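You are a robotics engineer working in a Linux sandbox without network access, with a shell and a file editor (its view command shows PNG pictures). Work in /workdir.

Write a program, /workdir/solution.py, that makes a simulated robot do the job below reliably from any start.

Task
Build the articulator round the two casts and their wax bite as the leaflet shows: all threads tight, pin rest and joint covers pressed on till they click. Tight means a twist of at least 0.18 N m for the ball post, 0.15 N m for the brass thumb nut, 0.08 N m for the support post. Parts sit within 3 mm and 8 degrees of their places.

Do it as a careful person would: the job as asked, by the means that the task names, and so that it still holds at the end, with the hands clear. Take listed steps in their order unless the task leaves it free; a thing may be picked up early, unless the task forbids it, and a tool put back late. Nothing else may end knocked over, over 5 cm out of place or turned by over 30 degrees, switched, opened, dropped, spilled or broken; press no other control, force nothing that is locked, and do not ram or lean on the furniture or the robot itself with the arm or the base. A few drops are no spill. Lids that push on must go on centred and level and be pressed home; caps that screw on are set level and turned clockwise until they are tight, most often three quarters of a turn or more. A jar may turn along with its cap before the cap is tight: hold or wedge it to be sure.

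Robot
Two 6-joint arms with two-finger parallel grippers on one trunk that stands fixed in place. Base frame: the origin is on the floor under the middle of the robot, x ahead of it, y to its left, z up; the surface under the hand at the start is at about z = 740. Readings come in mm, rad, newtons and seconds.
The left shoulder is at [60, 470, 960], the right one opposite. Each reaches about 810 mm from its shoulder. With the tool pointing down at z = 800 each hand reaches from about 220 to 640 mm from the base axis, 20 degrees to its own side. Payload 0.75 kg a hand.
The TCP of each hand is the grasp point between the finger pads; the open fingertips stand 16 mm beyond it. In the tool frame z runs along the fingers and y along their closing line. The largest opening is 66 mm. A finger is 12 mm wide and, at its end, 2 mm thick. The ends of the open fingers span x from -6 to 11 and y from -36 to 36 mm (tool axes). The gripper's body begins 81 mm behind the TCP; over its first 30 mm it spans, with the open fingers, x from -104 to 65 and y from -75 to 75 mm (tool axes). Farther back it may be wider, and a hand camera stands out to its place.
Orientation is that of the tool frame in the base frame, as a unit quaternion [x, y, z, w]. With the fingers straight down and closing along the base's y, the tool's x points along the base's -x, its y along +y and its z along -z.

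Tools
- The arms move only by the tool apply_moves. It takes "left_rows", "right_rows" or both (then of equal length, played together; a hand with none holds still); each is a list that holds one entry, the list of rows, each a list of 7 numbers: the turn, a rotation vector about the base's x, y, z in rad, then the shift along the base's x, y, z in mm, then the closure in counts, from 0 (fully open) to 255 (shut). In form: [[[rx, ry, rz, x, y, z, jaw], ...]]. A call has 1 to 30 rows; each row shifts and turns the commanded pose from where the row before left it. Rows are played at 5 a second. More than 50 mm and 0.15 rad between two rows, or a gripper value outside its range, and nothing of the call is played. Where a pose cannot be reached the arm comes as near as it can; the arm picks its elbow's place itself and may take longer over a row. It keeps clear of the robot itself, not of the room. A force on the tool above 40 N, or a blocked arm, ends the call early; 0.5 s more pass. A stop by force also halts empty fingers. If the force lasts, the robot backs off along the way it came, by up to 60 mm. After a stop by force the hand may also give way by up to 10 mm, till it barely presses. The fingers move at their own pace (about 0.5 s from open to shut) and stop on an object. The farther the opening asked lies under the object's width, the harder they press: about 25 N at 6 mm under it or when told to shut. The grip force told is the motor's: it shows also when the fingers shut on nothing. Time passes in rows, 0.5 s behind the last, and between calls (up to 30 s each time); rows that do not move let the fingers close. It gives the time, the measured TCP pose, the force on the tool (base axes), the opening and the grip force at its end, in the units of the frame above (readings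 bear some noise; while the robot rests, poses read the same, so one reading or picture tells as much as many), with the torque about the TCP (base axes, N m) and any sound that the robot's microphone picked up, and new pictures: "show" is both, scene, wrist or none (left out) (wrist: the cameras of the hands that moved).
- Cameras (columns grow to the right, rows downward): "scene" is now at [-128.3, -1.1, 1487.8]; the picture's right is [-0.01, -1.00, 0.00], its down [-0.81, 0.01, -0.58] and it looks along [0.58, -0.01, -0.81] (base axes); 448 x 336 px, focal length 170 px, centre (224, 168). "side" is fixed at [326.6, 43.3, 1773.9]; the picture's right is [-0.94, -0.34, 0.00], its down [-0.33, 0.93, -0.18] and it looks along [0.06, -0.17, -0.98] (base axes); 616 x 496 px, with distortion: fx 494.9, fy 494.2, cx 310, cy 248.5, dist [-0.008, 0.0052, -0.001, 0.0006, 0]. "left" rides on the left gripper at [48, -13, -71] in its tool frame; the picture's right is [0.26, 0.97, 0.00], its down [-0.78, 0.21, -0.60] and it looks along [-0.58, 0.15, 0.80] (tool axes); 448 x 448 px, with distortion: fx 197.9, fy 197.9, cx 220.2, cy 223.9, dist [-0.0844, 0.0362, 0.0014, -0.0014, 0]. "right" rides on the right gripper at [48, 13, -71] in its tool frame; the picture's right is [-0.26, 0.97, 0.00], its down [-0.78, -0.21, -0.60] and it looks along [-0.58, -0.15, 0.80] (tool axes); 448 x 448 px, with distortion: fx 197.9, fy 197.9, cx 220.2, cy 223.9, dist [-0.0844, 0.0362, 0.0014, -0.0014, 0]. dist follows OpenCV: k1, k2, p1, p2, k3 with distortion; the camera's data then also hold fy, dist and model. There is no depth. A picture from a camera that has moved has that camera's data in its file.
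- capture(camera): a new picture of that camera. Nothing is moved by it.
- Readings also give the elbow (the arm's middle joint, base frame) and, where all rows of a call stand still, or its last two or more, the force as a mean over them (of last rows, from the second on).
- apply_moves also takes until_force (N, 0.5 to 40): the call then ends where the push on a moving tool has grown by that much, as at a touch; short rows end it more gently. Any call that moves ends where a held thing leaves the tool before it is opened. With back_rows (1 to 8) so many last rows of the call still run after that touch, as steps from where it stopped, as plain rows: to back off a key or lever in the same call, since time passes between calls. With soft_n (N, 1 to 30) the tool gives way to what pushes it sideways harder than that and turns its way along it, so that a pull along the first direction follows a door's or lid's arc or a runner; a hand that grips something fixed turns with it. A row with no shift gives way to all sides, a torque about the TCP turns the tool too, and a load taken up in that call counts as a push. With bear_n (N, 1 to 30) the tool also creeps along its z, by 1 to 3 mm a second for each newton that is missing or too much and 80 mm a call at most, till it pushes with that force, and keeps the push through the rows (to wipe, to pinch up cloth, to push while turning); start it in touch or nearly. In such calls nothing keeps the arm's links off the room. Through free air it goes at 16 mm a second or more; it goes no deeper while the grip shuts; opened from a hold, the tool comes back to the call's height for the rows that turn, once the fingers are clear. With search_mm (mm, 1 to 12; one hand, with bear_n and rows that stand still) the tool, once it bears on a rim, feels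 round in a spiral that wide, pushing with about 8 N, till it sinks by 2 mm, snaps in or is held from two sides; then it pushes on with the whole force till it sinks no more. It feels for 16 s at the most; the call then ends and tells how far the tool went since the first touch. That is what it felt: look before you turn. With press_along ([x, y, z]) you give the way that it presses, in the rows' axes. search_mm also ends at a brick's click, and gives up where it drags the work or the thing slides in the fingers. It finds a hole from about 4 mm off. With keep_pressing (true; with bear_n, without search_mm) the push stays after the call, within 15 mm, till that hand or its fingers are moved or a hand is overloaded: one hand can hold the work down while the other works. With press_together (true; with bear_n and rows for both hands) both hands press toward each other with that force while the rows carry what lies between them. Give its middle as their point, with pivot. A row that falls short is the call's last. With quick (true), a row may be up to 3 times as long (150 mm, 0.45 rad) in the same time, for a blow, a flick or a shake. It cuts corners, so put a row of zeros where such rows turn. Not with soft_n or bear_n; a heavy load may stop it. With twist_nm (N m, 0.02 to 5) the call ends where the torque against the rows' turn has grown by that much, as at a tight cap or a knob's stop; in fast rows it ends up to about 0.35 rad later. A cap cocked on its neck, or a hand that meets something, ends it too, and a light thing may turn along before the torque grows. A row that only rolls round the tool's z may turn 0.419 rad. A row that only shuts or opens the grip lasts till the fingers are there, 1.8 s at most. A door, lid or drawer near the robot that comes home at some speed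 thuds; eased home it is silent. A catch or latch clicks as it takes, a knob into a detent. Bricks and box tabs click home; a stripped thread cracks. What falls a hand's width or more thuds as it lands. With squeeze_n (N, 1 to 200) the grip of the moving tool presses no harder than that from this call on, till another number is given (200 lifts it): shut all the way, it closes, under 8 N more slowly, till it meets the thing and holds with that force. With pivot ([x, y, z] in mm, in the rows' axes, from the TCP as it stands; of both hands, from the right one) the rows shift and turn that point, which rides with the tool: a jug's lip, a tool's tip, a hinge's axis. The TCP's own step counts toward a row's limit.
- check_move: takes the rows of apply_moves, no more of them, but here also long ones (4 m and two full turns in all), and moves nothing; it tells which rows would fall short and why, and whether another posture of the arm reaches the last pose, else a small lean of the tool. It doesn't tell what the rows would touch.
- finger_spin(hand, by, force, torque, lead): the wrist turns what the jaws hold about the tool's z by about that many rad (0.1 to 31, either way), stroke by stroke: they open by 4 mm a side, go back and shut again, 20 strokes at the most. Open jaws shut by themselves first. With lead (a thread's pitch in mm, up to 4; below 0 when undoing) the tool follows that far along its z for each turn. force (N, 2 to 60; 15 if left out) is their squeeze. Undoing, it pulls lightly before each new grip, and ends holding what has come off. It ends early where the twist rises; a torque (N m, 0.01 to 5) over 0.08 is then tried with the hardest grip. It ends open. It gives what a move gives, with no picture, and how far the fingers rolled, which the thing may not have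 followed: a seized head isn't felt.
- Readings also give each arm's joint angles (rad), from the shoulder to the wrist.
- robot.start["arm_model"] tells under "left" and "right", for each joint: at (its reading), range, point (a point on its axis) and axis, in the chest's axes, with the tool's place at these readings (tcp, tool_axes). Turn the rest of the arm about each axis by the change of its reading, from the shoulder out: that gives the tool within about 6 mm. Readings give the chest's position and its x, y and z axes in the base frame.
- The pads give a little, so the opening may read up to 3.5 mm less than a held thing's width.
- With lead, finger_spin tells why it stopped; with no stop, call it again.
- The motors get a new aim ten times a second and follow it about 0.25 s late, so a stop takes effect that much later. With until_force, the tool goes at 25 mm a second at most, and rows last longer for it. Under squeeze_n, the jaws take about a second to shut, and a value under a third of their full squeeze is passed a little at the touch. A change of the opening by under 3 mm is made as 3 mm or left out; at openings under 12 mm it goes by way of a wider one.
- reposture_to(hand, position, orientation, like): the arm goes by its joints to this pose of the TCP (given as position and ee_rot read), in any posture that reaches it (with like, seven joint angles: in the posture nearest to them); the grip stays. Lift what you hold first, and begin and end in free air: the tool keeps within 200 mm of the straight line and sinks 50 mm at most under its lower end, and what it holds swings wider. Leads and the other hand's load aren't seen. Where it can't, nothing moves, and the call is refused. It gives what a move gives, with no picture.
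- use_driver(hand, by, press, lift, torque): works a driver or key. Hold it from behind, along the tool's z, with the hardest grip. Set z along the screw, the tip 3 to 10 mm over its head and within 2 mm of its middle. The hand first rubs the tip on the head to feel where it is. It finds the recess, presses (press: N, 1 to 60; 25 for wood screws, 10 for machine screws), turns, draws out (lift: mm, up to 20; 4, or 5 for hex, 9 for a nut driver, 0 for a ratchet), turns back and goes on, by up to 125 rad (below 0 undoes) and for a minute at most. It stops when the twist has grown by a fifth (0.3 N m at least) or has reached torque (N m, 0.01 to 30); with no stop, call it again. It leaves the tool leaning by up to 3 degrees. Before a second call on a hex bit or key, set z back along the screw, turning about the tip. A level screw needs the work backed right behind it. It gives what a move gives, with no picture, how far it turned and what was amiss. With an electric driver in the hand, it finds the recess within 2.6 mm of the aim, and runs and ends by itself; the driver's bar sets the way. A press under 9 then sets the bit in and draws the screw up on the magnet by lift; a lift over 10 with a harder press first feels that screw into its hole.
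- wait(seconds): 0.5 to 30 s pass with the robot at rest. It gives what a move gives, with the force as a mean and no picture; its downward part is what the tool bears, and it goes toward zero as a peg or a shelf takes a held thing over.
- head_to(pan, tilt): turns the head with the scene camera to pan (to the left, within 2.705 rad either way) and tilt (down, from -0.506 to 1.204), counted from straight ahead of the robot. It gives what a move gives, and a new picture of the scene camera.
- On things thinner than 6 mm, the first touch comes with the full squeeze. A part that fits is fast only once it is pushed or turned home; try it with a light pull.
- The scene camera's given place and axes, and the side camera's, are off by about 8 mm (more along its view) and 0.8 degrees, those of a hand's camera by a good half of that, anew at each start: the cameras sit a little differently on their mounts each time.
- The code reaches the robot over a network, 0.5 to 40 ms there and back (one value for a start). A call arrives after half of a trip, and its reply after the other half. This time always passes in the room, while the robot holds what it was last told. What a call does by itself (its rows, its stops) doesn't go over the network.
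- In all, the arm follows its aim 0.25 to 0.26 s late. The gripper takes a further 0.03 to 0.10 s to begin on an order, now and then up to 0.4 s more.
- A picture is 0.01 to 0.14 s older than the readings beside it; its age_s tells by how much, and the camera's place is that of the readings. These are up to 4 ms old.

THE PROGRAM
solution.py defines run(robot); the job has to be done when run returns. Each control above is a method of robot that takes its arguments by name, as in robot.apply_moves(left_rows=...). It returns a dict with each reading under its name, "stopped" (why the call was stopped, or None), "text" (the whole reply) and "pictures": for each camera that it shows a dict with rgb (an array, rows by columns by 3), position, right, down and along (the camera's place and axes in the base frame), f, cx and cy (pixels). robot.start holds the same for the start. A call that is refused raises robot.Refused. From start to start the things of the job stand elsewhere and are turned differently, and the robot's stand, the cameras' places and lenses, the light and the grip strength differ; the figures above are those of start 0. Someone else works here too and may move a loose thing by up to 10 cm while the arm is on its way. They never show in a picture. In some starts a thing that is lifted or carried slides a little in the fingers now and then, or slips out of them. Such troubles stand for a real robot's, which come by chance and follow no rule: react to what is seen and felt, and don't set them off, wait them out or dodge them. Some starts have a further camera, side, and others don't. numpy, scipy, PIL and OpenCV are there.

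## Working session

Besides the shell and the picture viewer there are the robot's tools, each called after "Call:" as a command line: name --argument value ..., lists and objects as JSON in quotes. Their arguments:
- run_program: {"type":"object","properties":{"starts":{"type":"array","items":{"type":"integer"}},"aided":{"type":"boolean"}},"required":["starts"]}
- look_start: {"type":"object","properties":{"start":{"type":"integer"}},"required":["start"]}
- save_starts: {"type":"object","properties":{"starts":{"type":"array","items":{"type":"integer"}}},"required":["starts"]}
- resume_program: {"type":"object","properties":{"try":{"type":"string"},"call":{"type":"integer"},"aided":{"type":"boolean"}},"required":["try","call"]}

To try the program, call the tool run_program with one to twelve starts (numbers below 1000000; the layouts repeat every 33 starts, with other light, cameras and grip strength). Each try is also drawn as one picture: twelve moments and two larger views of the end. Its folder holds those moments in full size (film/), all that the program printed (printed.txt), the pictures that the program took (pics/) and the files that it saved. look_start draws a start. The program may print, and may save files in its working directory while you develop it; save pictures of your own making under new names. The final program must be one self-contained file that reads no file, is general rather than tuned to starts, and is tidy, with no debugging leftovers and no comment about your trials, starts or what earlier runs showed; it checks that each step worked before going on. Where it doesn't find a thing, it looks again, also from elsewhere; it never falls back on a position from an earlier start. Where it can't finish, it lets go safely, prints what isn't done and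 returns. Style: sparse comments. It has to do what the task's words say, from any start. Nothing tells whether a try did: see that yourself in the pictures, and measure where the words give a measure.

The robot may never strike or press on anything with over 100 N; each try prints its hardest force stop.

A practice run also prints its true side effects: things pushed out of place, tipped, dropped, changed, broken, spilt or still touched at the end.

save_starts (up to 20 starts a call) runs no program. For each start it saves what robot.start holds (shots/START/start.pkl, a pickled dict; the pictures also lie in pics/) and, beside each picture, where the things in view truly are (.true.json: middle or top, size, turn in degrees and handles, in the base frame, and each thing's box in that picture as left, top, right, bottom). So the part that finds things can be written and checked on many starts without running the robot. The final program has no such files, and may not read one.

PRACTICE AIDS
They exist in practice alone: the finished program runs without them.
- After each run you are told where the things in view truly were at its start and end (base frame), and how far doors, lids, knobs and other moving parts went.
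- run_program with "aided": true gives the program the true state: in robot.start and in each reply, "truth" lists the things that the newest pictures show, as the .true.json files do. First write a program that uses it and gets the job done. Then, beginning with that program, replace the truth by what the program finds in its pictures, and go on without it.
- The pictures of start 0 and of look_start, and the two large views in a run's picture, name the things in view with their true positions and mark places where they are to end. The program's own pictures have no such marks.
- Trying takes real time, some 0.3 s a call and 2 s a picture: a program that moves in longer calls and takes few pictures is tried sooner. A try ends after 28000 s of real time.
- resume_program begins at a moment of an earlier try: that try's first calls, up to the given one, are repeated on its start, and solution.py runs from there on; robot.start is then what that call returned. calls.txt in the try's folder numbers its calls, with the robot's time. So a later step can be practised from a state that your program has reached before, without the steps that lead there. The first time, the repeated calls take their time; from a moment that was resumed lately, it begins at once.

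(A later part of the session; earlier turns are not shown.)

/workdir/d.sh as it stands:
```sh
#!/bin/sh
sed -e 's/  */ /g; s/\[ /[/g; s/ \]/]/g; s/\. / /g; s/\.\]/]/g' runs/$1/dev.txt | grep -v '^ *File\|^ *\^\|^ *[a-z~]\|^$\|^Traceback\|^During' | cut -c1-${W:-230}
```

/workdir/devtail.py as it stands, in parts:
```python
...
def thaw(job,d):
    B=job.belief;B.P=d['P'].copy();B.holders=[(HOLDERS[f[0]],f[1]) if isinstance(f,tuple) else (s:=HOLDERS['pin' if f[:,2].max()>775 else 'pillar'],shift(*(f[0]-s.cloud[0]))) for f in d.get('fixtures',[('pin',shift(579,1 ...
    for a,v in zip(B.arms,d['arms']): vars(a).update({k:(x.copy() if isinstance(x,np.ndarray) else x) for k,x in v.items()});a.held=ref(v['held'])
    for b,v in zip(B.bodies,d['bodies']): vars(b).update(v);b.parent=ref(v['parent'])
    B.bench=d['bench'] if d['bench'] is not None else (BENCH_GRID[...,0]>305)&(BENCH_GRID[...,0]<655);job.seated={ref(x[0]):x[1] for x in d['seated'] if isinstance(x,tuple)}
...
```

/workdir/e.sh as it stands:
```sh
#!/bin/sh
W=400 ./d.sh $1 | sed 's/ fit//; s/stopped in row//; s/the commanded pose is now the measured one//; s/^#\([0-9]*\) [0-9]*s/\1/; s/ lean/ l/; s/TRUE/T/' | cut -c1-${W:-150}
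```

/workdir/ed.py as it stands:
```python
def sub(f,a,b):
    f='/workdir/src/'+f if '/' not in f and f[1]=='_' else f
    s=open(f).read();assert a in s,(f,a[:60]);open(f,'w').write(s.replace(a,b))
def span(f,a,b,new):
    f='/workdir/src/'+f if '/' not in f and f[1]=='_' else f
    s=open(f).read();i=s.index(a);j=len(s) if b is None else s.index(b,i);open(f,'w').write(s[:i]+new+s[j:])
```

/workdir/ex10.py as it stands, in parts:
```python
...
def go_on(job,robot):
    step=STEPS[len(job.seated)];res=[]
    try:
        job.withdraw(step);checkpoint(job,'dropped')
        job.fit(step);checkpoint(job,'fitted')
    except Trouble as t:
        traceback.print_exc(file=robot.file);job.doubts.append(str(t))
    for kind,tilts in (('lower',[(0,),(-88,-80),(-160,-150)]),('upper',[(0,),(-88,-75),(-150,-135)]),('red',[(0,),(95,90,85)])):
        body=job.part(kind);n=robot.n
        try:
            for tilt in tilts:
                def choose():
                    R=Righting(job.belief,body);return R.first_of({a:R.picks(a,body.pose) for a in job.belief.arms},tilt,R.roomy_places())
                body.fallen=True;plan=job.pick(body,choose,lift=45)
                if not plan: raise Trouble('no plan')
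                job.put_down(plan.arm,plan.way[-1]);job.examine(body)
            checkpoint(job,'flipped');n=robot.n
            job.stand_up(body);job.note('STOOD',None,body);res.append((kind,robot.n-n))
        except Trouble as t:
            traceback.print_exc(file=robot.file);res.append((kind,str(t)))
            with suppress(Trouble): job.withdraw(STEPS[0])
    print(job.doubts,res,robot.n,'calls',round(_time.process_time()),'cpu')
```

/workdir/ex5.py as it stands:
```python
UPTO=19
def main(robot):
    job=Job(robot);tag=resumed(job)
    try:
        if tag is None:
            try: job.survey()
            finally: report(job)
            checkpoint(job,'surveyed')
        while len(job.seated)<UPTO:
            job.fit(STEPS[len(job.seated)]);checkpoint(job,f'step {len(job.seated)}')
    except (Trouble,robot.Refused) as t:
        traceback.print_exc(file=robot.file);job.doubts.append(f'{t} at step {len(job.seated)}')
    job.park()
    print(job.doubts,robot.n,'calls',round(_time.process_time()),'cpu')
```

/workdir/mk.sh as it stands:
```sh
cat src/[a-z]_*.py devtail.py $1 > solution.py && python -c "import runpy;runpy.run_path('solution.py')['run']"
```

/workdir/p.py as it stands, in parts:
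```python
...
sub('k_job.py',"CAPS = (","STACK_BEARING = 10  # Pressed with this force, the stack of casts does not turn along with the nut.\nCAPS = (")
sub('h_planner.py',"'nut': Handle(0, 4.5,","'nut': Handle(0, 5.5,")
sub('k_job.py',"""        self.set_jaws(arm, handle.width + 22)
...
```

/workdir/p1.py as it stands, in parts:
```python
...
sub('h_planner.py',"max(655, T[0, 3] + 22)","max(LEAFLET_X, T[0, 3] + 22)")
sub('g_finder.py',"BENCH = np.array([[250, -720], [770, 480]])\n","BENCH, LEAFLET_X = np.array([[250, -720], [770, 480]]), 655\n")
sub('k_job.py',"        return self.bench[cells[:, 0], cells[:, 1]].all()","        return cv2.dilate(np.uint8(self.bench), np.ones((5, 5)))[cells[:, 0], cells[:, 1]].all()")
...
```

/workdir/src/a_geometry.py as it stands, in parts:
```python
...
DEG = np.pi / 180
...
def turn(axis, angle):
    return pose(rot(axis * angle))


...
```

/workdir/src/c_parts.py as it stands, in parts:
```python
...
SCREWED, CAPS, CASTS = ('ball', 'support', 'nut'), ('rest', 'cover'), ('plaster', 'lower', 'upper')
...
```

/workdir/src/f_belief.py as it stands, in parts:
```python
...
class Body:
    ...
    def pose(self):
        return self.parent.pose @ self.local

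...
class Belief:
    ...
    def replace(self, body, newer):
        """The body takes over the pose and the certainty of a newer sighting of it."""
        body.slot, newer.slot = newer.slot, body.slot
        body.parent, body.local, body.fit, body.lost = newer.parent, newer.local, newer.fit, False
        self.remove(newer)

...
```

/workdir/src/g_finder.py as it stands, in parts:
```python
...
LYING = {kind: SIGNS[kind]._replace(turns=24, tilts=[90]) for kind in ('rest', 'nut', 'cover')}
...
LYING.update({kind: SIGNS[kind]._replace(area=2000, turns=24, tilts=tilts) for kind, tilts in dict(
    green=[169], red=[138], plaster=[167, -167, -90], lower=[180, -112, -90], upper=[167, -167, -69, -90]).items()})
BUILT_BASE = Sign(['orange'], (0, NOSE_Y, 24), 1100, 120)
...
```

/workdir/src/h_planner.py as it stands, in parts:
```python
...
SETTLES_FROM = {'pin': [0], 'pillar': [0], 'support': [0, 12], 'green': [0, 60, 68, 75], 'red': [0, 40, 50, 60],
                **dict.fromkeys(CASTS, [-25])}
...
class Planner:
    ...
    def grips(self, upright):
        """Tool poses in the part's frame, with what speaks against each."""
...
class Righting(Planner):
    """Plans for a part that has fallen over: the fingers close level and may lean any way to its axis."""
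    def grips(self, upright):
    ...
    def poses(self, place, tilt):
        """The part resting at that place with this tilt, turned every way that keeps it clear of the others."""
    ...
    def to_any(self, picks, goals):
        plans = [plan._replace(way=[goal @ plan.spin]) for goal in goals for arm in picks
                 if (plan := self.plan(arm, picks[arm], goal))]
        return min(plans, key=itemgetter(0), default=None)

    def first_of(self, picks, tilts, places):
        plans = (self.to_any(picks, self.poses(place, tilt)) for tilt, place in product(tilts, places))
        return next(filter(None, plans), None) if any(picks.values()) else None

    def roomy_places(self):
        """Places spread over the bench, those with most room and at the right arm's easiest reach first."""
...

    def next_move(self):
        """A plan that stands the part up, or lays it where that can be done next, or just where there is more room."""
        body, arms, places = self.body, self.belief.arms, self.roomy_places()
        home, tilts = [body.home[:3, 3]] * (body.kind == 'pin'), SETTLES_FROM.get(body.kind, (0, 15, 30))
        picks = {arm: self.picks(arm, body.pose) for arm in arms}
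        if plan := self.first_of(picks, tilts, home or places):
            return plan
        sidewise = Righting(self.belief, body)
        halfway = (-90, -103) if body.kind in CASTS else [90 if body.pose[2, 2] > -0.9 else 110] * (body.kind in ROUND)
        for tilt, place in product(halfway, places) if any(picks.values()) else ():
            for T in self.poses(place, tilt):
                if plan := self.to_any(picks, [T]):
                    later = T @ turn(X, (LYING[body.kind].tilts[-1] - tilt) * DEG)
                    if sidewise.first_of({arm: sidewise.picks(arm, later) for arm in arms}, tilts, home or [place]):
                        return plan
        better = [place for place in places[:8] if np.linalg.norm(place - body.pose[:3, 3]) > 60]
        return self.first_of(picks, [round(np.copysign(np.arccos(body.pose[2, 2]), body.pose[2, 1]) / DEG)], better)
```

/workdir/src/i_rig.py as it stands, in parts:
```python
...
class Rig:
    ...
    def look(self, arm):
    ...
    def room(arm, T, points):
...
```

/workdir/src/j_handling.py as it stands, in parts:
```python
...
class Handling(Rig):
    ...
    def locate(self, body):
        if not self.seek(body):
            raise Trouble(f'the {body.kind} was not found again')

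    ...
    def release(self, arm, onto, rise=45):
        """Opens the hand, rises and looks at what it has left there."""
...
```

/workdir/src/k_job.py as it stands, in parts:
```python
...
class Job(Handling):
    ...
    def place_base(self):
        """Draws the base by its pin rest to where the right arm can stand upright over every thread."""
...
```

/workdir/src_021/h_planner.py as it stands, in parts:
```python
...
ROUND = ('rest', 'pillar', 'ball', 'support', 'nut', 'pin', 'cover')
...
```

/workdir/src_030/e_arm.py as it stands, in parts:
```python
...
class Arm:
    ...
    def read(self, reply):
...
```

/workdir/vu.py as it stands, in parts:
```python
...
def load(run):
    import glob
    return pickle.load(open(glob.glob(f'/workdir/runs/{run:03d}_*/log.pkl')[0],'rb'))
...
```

```bash
cd /workdir; W=130 ./e.sh 035_start52 | grep -v " aim \| over \| in \| shut \| lifted \| left " | head -50
```

```text
CHECKPOINT dropped call 387
391 examined plaster 1.0 W[564.7 -522 762.8] y-137.8 t11.7 T[567.3 -518.6 741] y-121 t167 r w65.8 l2 F[1 0 3] 168.28 False
394 hover plaster 0.95 W[564.5 -522.1 762.4] y-120.8 t12.3 T[567.3 -518.6 741] y-121 t167 r w65.8 l21 F[4 -1 2]
403 down plaster 0.99 W[490.6 -590.6 769.5] y-0.4 t77.0 T[494 -577.8 756] y1 t103 r w57.5 l44 F[-6 2 4]
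407 examined plaster 0.78 W[491.7 -600.3 765.4] y-1.0 t89.9 T[494 -585.8 755] y1 t90 r w66.0 l0 F[2 -1 3] 89.89 False
409 hover plaster 0.76 W[492.3 -599.7 766.5] y0.1 t89.9 T[494 -585.8 755] y1 t90 r w66.0 l23 F[2 -0 3]
417 down plaster 0.94 W[472.6 -605.2 751.4] y30.1 t25.3 T[473.4 -598.7 750] y31 t26 r w57.5 l40 F[-5 2 7]
421 examined plaster 0.76 W[470 -600.1 740] y31.2 t0.0 T[473.4 -597.7 740] y32 t0 r w66.0 l0 F[9 -5 -3] 0.02 False
424 hover plaster 0.99 W[470.1 -600.2 740] y31.3 t0.0 T[473.4 -597.7 740] y32 t0 r w66.0 l0 F[1 -1 3]
438 sits plaster 0.96 B[-0.4 -0.4 25.4] y0.1 t0.3 T[0.7 -0.8 25] y0 t0 r w66.0 l1 F[-1 -1 -5] 0.39 0.11 False
438 SEATED plaster 0.96 B[-0.4 -0.4 25.4] y0.1 t0.3 T[0.7 -0.8 25] y0 t0 r w66.0 l1 F[-1 -1 -5] 0.39 0.11
CHECKPOINTted call 438
441 hover lower 1.0 W[454.5 -413.5 740] y-91.2 t0.1 T[456.2 -411 740.2] y-91 t0 r w66.0 l3 F[2 1 2]
449 down lower 0.99 W[470.5 -439.5 740.1] y-90.1 t0.2 T[472.2 -437 740.2] y-90 t0 r w57.5 l3 F[-3 1 8]
453 examined lower 1.0 W[470.4 -439.4 740] y-90.3 t0.0 T[472.2 -437 740.2] y-90 t0 r w66.0 l0 F[-7 -0 1] 0.0 False
<run_path>.Trouble: no plan
457 hover upper 1.0 W[495.7 -338.3 739.8] y-87.9 t0.2 T[497.2 -336 739.5] y-88 t0 r w66.0 l1 F[2 0 3]
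466 down upper 1.0 W[469.7 -340.1 739.8] y-90.2 t0.2 T[471.2 -338 740.5] y-90 t0 r w57.1 l0 F[-5 -2 7]
470 examined upper 1.0 W[469.7 -340.3 740] y-90.6 t0.0 T[471.2 -338 739.5] y-90 t0 r w66.0 l0 F[8 2 -2] 0.02 False
<run_path>.Trouble: no plan
474 hover red 0.95 W[579 -449.4 740.1] y-86.6 t0.0 T[581 -446 740] y-78 t0 r w66.0 l3 F[3 0 3]
484 down red 0.72 W[492.1 -580.1 739.7] y-89.9 t0.4 T[495 -577 740] y-81 t0 r w55.0 l3 F[-4 2 4]
488 examined red 0.97 W[491.9 -579.8 740] y-91.9 t0.0 T[495 -577 740] y-81 t0 r w66.0 l0 F[10 -2 -2] 0.04 False
490 hover red 0.99 W[491.5 -580.2 740] y-91.6 t0.0 T[495 -577 740] y-81 t0 r w66.0 l33 F[-4 0 3]
501 down red 0.95 W[492.2 -564.9 768] y-0.1 t90.0 T[496 -578 752] y1 t90 r w55.0 l57 F[-8 4 7]
506 examined red 0.69 W[495.6 -564.5 767.9] y0.1 t89.2 T[499 -578 752] y1 t90 r w66.0 l0 F[2 -2 3] 89.16 True
510 examined red 0.96 W[495.6 -564.7 767.9] y0.1 t89.4 T[499 -578 752] y1 t90 r w66.0 l0 F[0 -1 2] 89.41 True
515 examined red 0.73 W[495.6 -564.9 767.9] y0.1 t89.5 T[499 -578 752] y1 t90 r w66.0 l0 F[1 0 3] 89.52 True
CHECKPOINT flipped call 517
519 examined red 0.63 W[495.6 -564.9 767.8] y0.2 t89.6 T[499 -578 752] y1 t90 r w66.0 l0 F[2 -1 2] 89.62 True
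523 examined red 0.97 W[495.6 -564.9 767.8] y0.1 t89.7 T[499 -578 752] y1 t90 r w66.0 l0 F[2 -1 2] 89.71 True
528 examined red 0.73 W[495.6 -565 767.8] y0.0 t89.7 T[499 -578 752] y1 t90 r w66.0 l0 F[2 0 4] 89.73 True
532 hover red 0.77 W[495.5 -565 767.8] y-0.0 t89.8 T[499 -578 752] y1 t90 r w66.0 l48 F[1 1 3]
543 down red 0.84 W[490.3 -580.1 741.9] y-179.5 t0.3 T[493 -578 743] y-175 t0 r w55.0 l42 F[-12 4 10]
548 examined red 0.95 W[490.3 -580.5 740] y-88.1 t0.0 T[493 -578 740] y-175 t0 r w66.0 l0 F[1 -1 4] 0.04 False
548 STOOD red 0.95 W[490.3 -580.5 740] y-88.1 t0.0 T[493 -578 740] y-175 t0
```

```bash
cd /workdir && cat > /tmp/e7.py <<'E'
from ed import sub, span
sub('g_finder.py',"green=[169], red=[138], plaster=[167, -167, -90], lower=[180, -112, -90], upper=[167, -167, -69, -90]).items()})","green=[169, 90], red=[138, 90], plaster=[167, -167, -90], lower=[180, -112, -90], upper=[167, -167, -69, -90]).items()})")
sub('h_planner.py',"        return next(filter(None, plans), None) if any(picks.values()) else None\n","        return next(filter(None, plans), None)\n")
span('h_planner.py',"    def next_move",None,'''    def roomier(self, picks, places):
        """A plan that lays the part, tilted as it is, where the right hand has the widest choice of grips."""
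        T, sidewise = self.body.pose, Righting(self.belief, self.body)
        tilt = round(np.copysign(np.arccos(T[2, 2].clip(-1, 1)), T[2, 1]) / DEG)
        goals = [goal for place in places[:12] for goal in list(self.poses(place, tilt))[::2]]
        goals.sort(key=lambda goal: -len(sidewise.picks(self.belief.arms[-1], goal)))
        return next(filter(None, (self.to_any(picks, [goal]) for goal in goals)), None)

    def next_move(self):
        """A plan that stands the part up, or lays it where that can be done next, or just where there is more room."""
        body, arms, places = self.body, self.belief.arms, self.roomy_places()
        home, tilts = [body.home[:3, 3]] * (body.kind == 'pin'), SETTLES_FROM.get(body.kind, (0, 15, 30))
        picks, sidewise = {arm: self.picks(arm, body.pose) for arm in arms}, Righting(self.belief, body)
        if not any(picks.values()):
            return None
        if plan := self.first_of(picks, tilts, home or places):
            return plan
        halfway = (-90, -103) if body.kind in CASTS else [90 if body.pose[2, 2] > -0.9 else 110] * (body.kind in ROUND)
        for tilt, place in product(halfway, places):
            for T in self.poses(place, tilt):
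                if plan := self.to_any(picks, [T]):
                    later = T @ turn(X, (LYING[body.kind].tilts[-1] - tilt) * DEG)
                    if sidewise.first_of({arm: sidewise.picks(arm, later) for arm in arms}, tilts, home or [place]):
                        return plan
        return self.roomier(picks, places)
''')
s=open('ex10.py').read()
s=s.replace("return R.first_of({a:R.picks(a,body.pose) for a in job.belief.arms},tilt,R.roomy_places())","P={a:R.picks(a,body.pose) for a in job.belief.arms};return R.first_of(P,tilt,R.roomy_places()) if tilt[0] else R.roomier(P,R.roomy_places())")
s=s.replace("(-88,-80),(-160,-150)","(-88,-80),(0,),(-160,-150)").replace("(-88,-75),(-150,-135)","(-88,-75),(0,),(-150,-135)").replace(",('red',[(0,),(95,90,85)])","")
open('ex10.py','w').write(s)
E
python /tmp/e7.py; grep -n "^SHOULDER" src/*.py; sh mk.sh ex10.py
```

```text
src/a_geometry.py:86:SHOULDER = {'left': np.array([60., 470, 960]), 'right': np.array([60., -470, 960])}
```

Call:
resume_program --try "030_start52" --call 384 --aided true

```text
start 52: the program ran to its end; ended at 1649 s after 234 calls; force stops 0; side effects: none; picture: runs/036_start52/film.png
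truly, at the start (base frame, mm): articulator base middle [530.0, -160.0, 794.0], turned -95.0 degrees; pillar middle [528.0, 185.0, 781.0], turned -90.0 degrees; pillar middle [476.0, 185.0, 781.0], turned -90.0 degrees; cross bar middle [351.0, 61.0, 746.0], turned -84.0 degrees; green mounting plate middle [343.0, -413.0, 747.0], turned -77.0 degrees; plaster block middle [579.0, -308.0, 751.0], turned -78.0 degrees; lower cast middle [457.0, -411.0, 752.0], turned -91.0 degrees; wax bite middle [364.0, -317.0, 745.0], turned -108.0 degrees; upper cast middle [498.0, -336.0, 754.0], turned -88.0 degrees; plaster block middle [490.0, -547.0, 751.0], turned -78.0 degrees; red mounting plate middle [581.0, -446.0, 756.0], turned -78.0 degrees; upper arm middle [512.0, 35.0, 751.0], turned -68.0 degrees; guide pin middle [579.0, 186.0, 812.0], turned -90.0 degrees; ball post middle [332.0, -106.0, 758.0], turned -80.0 degrees; ball post middle [346.0, -155.0, 758.0], turned -84.0 degrees; pin rest middle [390.0, -236.0, 748.0], turned -81.0 degrees
truly, at the end (base frame, mm): articulator base middle [365.0, -106.0, 794.0], turned -135.0 degrees; pillar middle [372.0, -192.0, 790.0], turned -102.0 degrees; pillar middle [451.0, -114.0, 790.0], turned -165.0 degrees; cross bar middle [412.0, -153.0, 831.0], turned -135.0 degrees; green mounting plate middle [367.0, -107.0, 762.0], turned -135.0 degrees; plaster block middle [579.0, -308.0, 751.0], turned -78.0 degrees; lower cast middle [474.0, -436.0, 752.0], turned 0.0 degrees; wax bite middle [364.0, -317.0, 745.0], turned -108.0 degrees; upper cast middle [524.0, -357.0, 755.0], turned 146.0 degrees; plaster block middle [367.0, -108.0, 776.0], turned -135.0 degrees; red mounting plate middle [581.0, -446.0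, 756.0], turned -78.0 degrees; upper arm middle [512.0, 35.0, 751.0], turned -68.0 degrees; guide pin middle [579.0, 186.0, 812.0], turned -90.0 degrees; ball post middle [373.0, -192.0, 855.0], turned -127.0 degrees; ball post middle [451.0, -115.0, 855.0], turned -102.0 degrees; pin rest middle [322.0, -63.0, 763.0], turned -144.0 degrees
[] [('lower', 33), ('upper', 'the upper slipped out')] 618 calls 58 cpu
```

```bash
cd /workdir; W=130 ./e.sh 036_start52 | grep -v " aim \| over \| in \| shut \| lifted \| left \|plaster\|hover" | head -50
```

```text
CHECKPOINT dropped call 387
CHECKPOINTted call 447
461 down lower 0.9 W[491.9 -580.4 740] y-0.1 t0.5 T[494 -577.8 740.2] y0 t1 r w57.5 l3 F[0 -0 11]
465 examined lower 1.0 W[491.1 -580.5 740] y-0.3 t0.0 T[494 -577.8 740.2] y0 t0 r w66.0 l0 F[-1 1 -4] 0.03 False
476 down lower 1.0 W[471.6 -427.5 766.9] y179.8 t87.9 T[474 -436.2 755.2] y180 t88 r w57.5 l49 F[-7 2 6]
481 examined lower 0.95 W[471.1 -427.9 767.2] y-178.4 t88.8 T[474 -436.2 754.2] y180 t90 r w66.0 l0 F[1 -1 3] 88.82 False
492 down lower 0.29 W[491.6 -593.4 767.3] y-0.3 t88.9 T[495 -578.8 754.2] y1 t92 r w57.5 l4 F[-0 -0 10]
496 examined lower 0.99 W[491.8 -594.1 765.8] y1.2 t89.5 T[495 -579.8 754.2] y1 t90 r w66.0 l0 F[8 -2 -3] 89.54 False
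508 down lower 0.76 W[472.2 -435.6 768.5] y150.3 t19.8 T[473.4 -436.3 745.2] y151 t160 r w57.5 l28 F[1 -2 7]
512 examined lower 1.0 W[472.9 -435.3 764.3] y-128.6 t0.7 T[475.4 -431.3 740.2] y151 t180 r w66.0 l0 F[-7 -1 -0] 179.26 False
CHECKPOINT flipped call 512
514 examined lower 1.0 W[472.9 -435.2 764.4] y-14.4 t0.5 T[475.4 -431.3 740.2] y151 t180 r w66.0 l0 F[-5 0 2] 179.52 False
526 down lower 0.9 W[470.8 -451.2 766.7] y-0.1 t90.0 T[473 -437.8 754.2] y0 t90 r w57.5 l44 F[-7 1 8]
530 examined lower 1.0 W[470.8 -451.3 767.2] y-0.2 t89.7 T[473 -437.8 754.2] y0 t90 r w66.0 l0 F[2 -1 4] 89.65 False
541 down lower 1.0 W[472 -446.1 751.4] y-0.2 t25.1 T[474 -438.8 750.2] y0 t25 r w57.5 l41 F[-7 1 7]
545 examined lower 1.0 W[472.4 -438.8 740] y-0.6 t0.0 T[474 -436.8 740.2] y0 t0 r w66.0 l0 F[2 -1 3] 0.0 False
545 STOOD lower 1.0 W[472.4 -438.8 740] y-0.6 t0.0 T[474 -436.8 740.2] y0 t0
556 down upper 0.99 W[470.6 -600.4 739.8] y120.1 t0.2 T[474.7 -596.6 740.5] y120 t0 r w57.1 l6 F[-7 2 8]
560 examined upper 0.99 W[470.5 -600.5 740] y119.5 t0.0 T[474.7 -596.6 739.5] y120 t0 r w66.0 l0 F[-5 2 1] 0.01 False
572 down upper 0.58 W[470.2 -354.9 766.4] y0.0 t88.0 T[472 -338.8 751.5] y0 t88 r w57.1 l46 F[-6 -4 5]
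577 examined upper 0.93 W[469.7 -353.5 767.1] y-3.6 t89.4 T[472 -337.8 751.5] y0 t90 r w66.0 l0 F[2 -0 3] 90.61 False
587 down upper 0.81 W[481 -346.2 766.7] y60.3 t89.4 T[470.7 -337.4 751.5] y61 t91 r w57.1 l5 F[-2 -0 8]
591 examined upper 0.89 W[480.6 -345.9 767] y60.6 t89.6 T[470.7 -337.4 751.5] y61 t90 r w66.0 l0 F[8 2 -2] 90.38 False
601 down upper 1.0 W[478.4 -343.5 774.2] y58.6 t29.3 T[474.7 -337.4 746.5] y61 t151 r w57.1 l19 F[2 1 5]
605 examined upper 0.99 W[458.7 -329.3 768.9] y129.1 t5.9 T[463.7 -327.4 739.5] y59 t180 r w66.0 l1 F[-8 -3 1] 174.13 False
CHECKPOINT flipped call 605
607 examined upper 0.99 W[457.3 -329.2 768.6] y125.0 t9.7 T[463.7 -327.4 739.5] y59 t180 r w66.0 l0 F[2 0 3] 170.26 False
<run_path>.Trouble: the upper slipped out
```

```bash
cd /workdir && W=160 ./e.sh 036_start52 | awk '/^607/{f=1} f' | head -12; python - <<'E'
import pickle
log=pickle.load(open('/workdir/runs/036_start52/log.pkl','rb'))
for n,kw,o in log[-8:]:
    print(n,o.get('stopped'),o.get('heard'),[(x['centre'],x['tilt']) for x in o.get('truth') or [] if x['name']=='upper cast'])
E
```

```text
607 examined upper 0.99 W[457.3 -329.2 768.6] y125.0 t9.7 T[463.7 -327.4 739.5] y59 t180 r w66.0 l0 F[2 0 3] 170.26 False
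610 hover upper 0.48 W[458.6 -329 769.8] y138.8 t4.8 T[463.7 -327.4 739.5] y59 t180 r w66.0 l45 F[1 1 3]
612 aim upper 0.88 W[459.9 -328.9 769.3] y138.6 t1.6 T[463.7 -327.4 739.5] y59 t180 r w66.0 l38 F[-4 -2 3] [0.4 0.4 0.1 -0 0 -0]
613 shut upper 0.89 W[459.9 -329 769.3] y140.7 t1.1 T[463.7 -327.4 740.5] y59 t180 r w57.2 l38 F[-4 -4 4]
 #614 apply_moves {'show': 'wrist'} STOP  5 (right hand): the held thing left the tool;  []
<run_path>.Trouble: the upper slipped out
apply_moves None None [([463.0, -327.0, 754.0], 180)]
apply_moves None None [([463.0, -327.0, 754.0], 180)]
apply_moves None None [([463.0, -327.0, 755.0], 180)]
apply_moves stopped in row 5 (right hand): the held thing left the tool; the commanded pose is now the measured one None [([524.0, -357.0, 755.0], 167)]
wait None None [([524.0, -357.0, 755.0], 167)]
reposture_to None None [([524.0, -357.0, 755.0], 167)]
apply_moves None None [([524.0, -357.0, 755.0], 167)]
apply_moves None None [([524.0, -357.0, 755.0], 167)]
```

```bash
cd /workdir && python - <<'E'
from ed import sub
sub('g_finder.py',"    green=[169, 90], red=[138, 90], plaster=[167, -167, -90], lower=[180, -112, -90], upper=[167, -167, -69, -90]).items()})","    green=[180, 169, 90], red=[138, 90], lower=[180, -112, -90],\n    plaster=[180, 167, -167, -90], upper=[180, 167, -167, -69, -90]).items()})")
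E
cat > ex11.py <<'E'
CASES={'030_start37':126,'027_start6':110}
def main(robot):
    job=Job(robot)
    for run,n in CASES.items():
        log=pickle.load(open(f'/workdir/runs/{run}/log.pkl','rb'))
        if abs(log[n][2]['time']-job.reply['time'])<5: break
    h=open(f'/workdir/runs/{run}/looks.pkl','rb')
    while (l:=pickle.load(h))[0]<n: pass
    ck=pickle.load(open(glob.glob(f'/workdir/runs/{run}/ck_*')[0],'rb'))[1]
    thaw(job,{**l[2],'P':l[2]['P'].astype(float),'bench':None,'fixtures':ck['fixtures']});robot.n=n
    job.heard={'pop'}
    try:
        job.look(job.arms['right']);job.release(job.arms['right'],Bench);job.locate(job.base);job.place_base()
    except Trouble as t:
        traceback.print_exc(file=robot.file);job.doubts.append(str(t))
    print(job.doubts,robot.n,'calls',round(_time.process_time()),'cpu')
E
sh mk.sh ex11.py
```

```text
(no output)
```

Call:
resume_program --try "030_start37" --call 126 --aided true

```text
start 37: the program ran to its end; ended at 483 s after 58 calls; force stops 0; side effects: none; picture: runs/037_start37/film.png
truly, at the start (base frame, mm): articulator base middle [577.0, -150.0, 794.0], turned -86.0 degrees; pillar middle [528.0, 185.0, 781.0], turned -90.0 degrees; pillar middle [476.0, 185.0, 781.0], turned -90.0 degrees; cross bar middle [380.0, 44.0, 746.0], turned -90.0 degrees; green mounting plate middle [380.0, -415.0, 747.0], turned -90.0 degrees; plaster block middle [572.0, -313.0, 751.0], turned -109.0 degrees; lower cast middle [467.0, -366.0, 752.0], turned -71.0 degrees; wax bite middle [378.0, -283.0, 745.0], turned -63.0 degrees; upper cast middle [477.0, -283.0, 754.0], turned -82.0 degrees; plaster block middle [481.0, -467.0, 751.0], turned -96.0 degrees; red mounting plate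 middle [575.0, -415.0, 756.0], turned -90.0 degrees; upper arm middle [542.0, 52.0, 751.0], turned -109.0 degrees; guide pin middle [579.0, 186.0, 812.0], turned -90.0 degrees; ball post middle [414.0, -97.0, 758.0], turned -105.0 degrees; ball post middle [439.0, -149.0, 758.0], turned -60.0 degrees; pin rest middle [368.0, -202.0, 748.0], turned -67.0 degrees
truly, at the end (base frame, mm): articulator base middle [381.0, -131.0, 794.0], turned -108.0 degrees; pillar middle [528.0, 185.0, 781.0], turned -90.0 degrees; pillar middle [476.0, 185.0, 781.0], turned -90.0 degrees; cross bar middle [380.0, 44.0, 746.0], turned -90.0 degrees; green mounting plate middle [380.0, -415.0, 747.0], turned -90.0 degrees; plaster block middle [572.0, -313.0, 751.0], turned -109.0 degrees; lower cast middle [467.0, -366.0, 752.0], turned -71.0 degrees; wax bite middle [387.0, -321.0, 745.0], turned -64.0 degrees; upper cast middle [477.0, -283.0, 754.0], turned -82.0 degrees; plaster block middle [481.0, -467.0, 751.0], turned -96.0 degrees; red mounting plate middle [575.0, -415.0, 756.0], turned -90.0 degrees; upper arm middle [542.0, 52.0, 751.0], turned -109.0 degrees; guide pin middle [579.0, 186.0, 812.0], turned -90.0 degrees; ball post middle [330.0, -339.0, 758.0], turned -122.0 degrees; ball post middle [334.0, -39.0, 758.0], turned -104.0 degrees; pin rest middle [324.0, -112.0, 763.0], turned -163.0 degrees
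[] 184 calls 13 cpu
```

Call:
resume_program --try "027_start6" --call 110 --aided true

```text
start 6: the program ran to its end; ended at 350 s after 25 calls; force stops 0; side effects: none; picture: runs/038_start6/film.png
truly, at the start (base frame, mm): articulator base middle [481.0, -137.0, 794.0], turned -95.0 degrees; pillar middle [528.0, 185.0, 781.0], turned -90.0 degrees; pillar middle [476.0, 185.0, 781.0], turned -90.0 degrees; cross bar middle [405.0, 30.0, 746.0], turned -111.0 degrees; green mounting plate middle [340.0, -409.0, 747.0], turned -61.0 degrees; plaster block middle [647.0, -207.0, 751.0], turned -92.0 degrees; lower cast middle [452.0, -428.0, 752.0], turned -88.0 degrees; wax bite middle [375.0, -320.0, 745.0], turned -90.0 degrees; upper cast middle [470.0, -329.0, 754.0], turned -108.0 degrees; plaster block middle [442.0, -530.0, 751.0], turned -104.0 degrees; red mounting plate middle [571.0, -422.0, 756.0], turned -83.0 degrees; upper arm middle [576.0, 29.0, 751.0], turned -90.0 degrees; guide pin middle [579.0, 186.0, 812.0], turned -90.0 degrees; ball post middle [314.0, -96.0, 758.0], turned -82.0 degrees; ball post middle [335.0, -171.0, 758.0], turned -104.0 degrees; pin rest middle [336.0, -245.0, 748.0], turned -95.0 degrees
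truly, at the end (base frame, mm): articulator base middle [370.0, -106.0, 794.0], turned -110.0 degrees; pillar middle [528.0, 185.0, 781.0], turned -90.0 degrees; pillar middle [476.0, 185.0, 781.0], turned -90.0 degrees; cross bar middle [405.0, 30.0, 746.0], turned -111.0 degrees; green mounting plate middle [340.0, -409.0, 747.0], turned -61.0 degrees; plaster block middle [647.0, -207.0, 751.0], turned -92.0 degrees; lower cast middle [452.0, -428.0, 752.0], turned -88.0 degrees; wax bite middle [375.0, -320.0, 745.0], turned -90.0 degrees; upper cast middle [470.0, -329.0, 754.0], turned -108.0 degrees; plaster block middle [442.0, -530.0, 751.0], turned -104.0 degrees; red mounting plate middle [571.0, -422.0, 756.0], turned -83.0 degrees; upper arm middle [576.0, 29.0, 751.0], turned -90.0 degrees; guide pin middle [579.0, 186.0, 812.0], turned -90.0 degrees; ball post middle [309.0, 18.0, 758.0], turned 3.0 degrees; ball post middle [312.0, -261.0, 758.0], turned -125.0 degrees; pin rest middle [314.0, -86.0, 763.0], turned -114.0 degrees
[] 135 calls 4 cpu
```

```bash
cd /workdir; for r in 037_start37 038_start6; do W=130 ./e.sh $r | grep -v " aim \| over \| in \| shut " | head -20; done
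```

```text
133 TROUBLE rest 0.0 B[0.1 -62.8 14.9] y-45.5 t0.4 T[-38.9 -152.3 -0.1] y-39 t0 the rest is not where it was left
141 examined rest 0.98 W[323.4 -130.2 740] y-91.2 t0.0 T[326 -130 739.9] y-126 t0 r w66.0 l0 F[0 0 2] 0.04 False
143 hover rest 0.96 W[323.4 -130.2 740] y-92.2 t0.1 T[326 -130 739.9] y-126 t0 r w49.9 l0 F[1 1 3]
147 lifted rest 0.9 W[324.2 -130.7 784.4] y-93.3 t0.2 T[327 -130 783.9] y-126 t0 r w33.0 l0 F[-1 1 -5] False
160 push r w32.8 l1 F[1 0 10] 8 [417.6 -161.2 775.4]
161 push r w32.8 l1 F[2 3 15] 13 [417.1 -161.3 774.9]
 #162 apply_moves {} STOP None ['heard: snap']
162 push r w32.8 l1 F[7 6 20] 17 [417.3 -161.2 773.9]
165 sits rest 0.98 B[0 -62.7 15.6] y-15.8 t0.8 T[-0.2 -63.2 14.9] y-49 t0 r w44.7 l2 F[-1 -1 -5] 0.29 1.0 False
165 SEATED rest 0.98 B[0 -62.7 15.6] y-15.8 t0.8 T[-0.2 -63.2 14.9] y-49 t0 r w44.7 l2 F[-1 -1 -5] 0.29 1.0
165 base goal [381.1 -129] -106.65 []
177 hover rest 0.96 B[0 -62.5 14.7] y-15.7 t0.2 T[-0.2 -63.2 14.9] y-49 t0 r w49.9 l0 F[2 1 3]
182 tow base 0.88 W[381.2 -131.2 739.7] y-107.9 t0.4 T[383 -130.7 740] y-108 t0 r w32.0 l1 F[-8 -11 5]
115 hover rest 0.8 B[0.1 -62.3 14.7] y0.7 t0.5 T[0.7 -62.5 15.9] y-5 t0 r w50.2 l1 F[1 2 3]
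120 lifted rest 0.91 B[-1.2 -63.3 39.4] y0.1 t0.4 T[-1.2 -63.2 40.9] y-4 t0 r w32.9 l1 F[-0 -1 -4] False
131 push r w32.9 l2 F[4 6 11] 8 [315.6 -79.6 774.9]
 #132 apply_moves {} STOP None ['heard: snap']
132 push r w32.9 l2 F[4 6 14] 13 [315.6 -79.5 773.7]
135 sits rest 0.98 B[-0.3 -63.1 14.4] y-0.7 t1.4 T[0.4 -61.6 14.9] y-4 t0 r w44.9 l2 F[-0 -1 -5] 0.3 -0.21 False
135 SEATED rest 0.98 B[-0.3 -63.1 14.4] y-0.7 t1.4 T[0.4 -61.6 14.9] y-4 t0 r w44.9 l2 F[-0 -1 -5] 0.3 -0.21
```

```bash
cd /workdir && sh mk.sh ex5.py && cp -r src src_039 && cat sum.py
```

```text
import sys,glob,re,pickle,numpy as np
for d in sorted(glob.glob(f'runs/{sys.argv[1]}*')):
    t=open(d+'/dev.txt').read();c=[int(x) for x in re.findall(r'CHECKPOINT .* call (\d+)',t)]
    tw=[int(max(map(float,x.split()))) for x in re.findall(r'tighten .*\] \[(.*)\]',t)]
    print(d[9:],*np.diff(c),'| tw',*tw,'|',*[f'{n}:{x}' for n,x in re.findall(r'#(\d+) \d+s TROUBLE.*? t\d+\.?\d* ([a-z].*)',t)][:4],
      *[f'{n}:sits {k} lost' for n,k in re.findall(r'#(\d+) \d+s sits (\w+).*True',t)][:4],*[f'{n}:exam{k}' for n,k in re.findall(r'#(\d+) \d+s examined (\w+)',t)][:4],*re.findall(r'#(\d+).*(thud|crack|force)',t)[:3],re.search(r'missing (.*)',t)[1].replace('[] []',''))
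```

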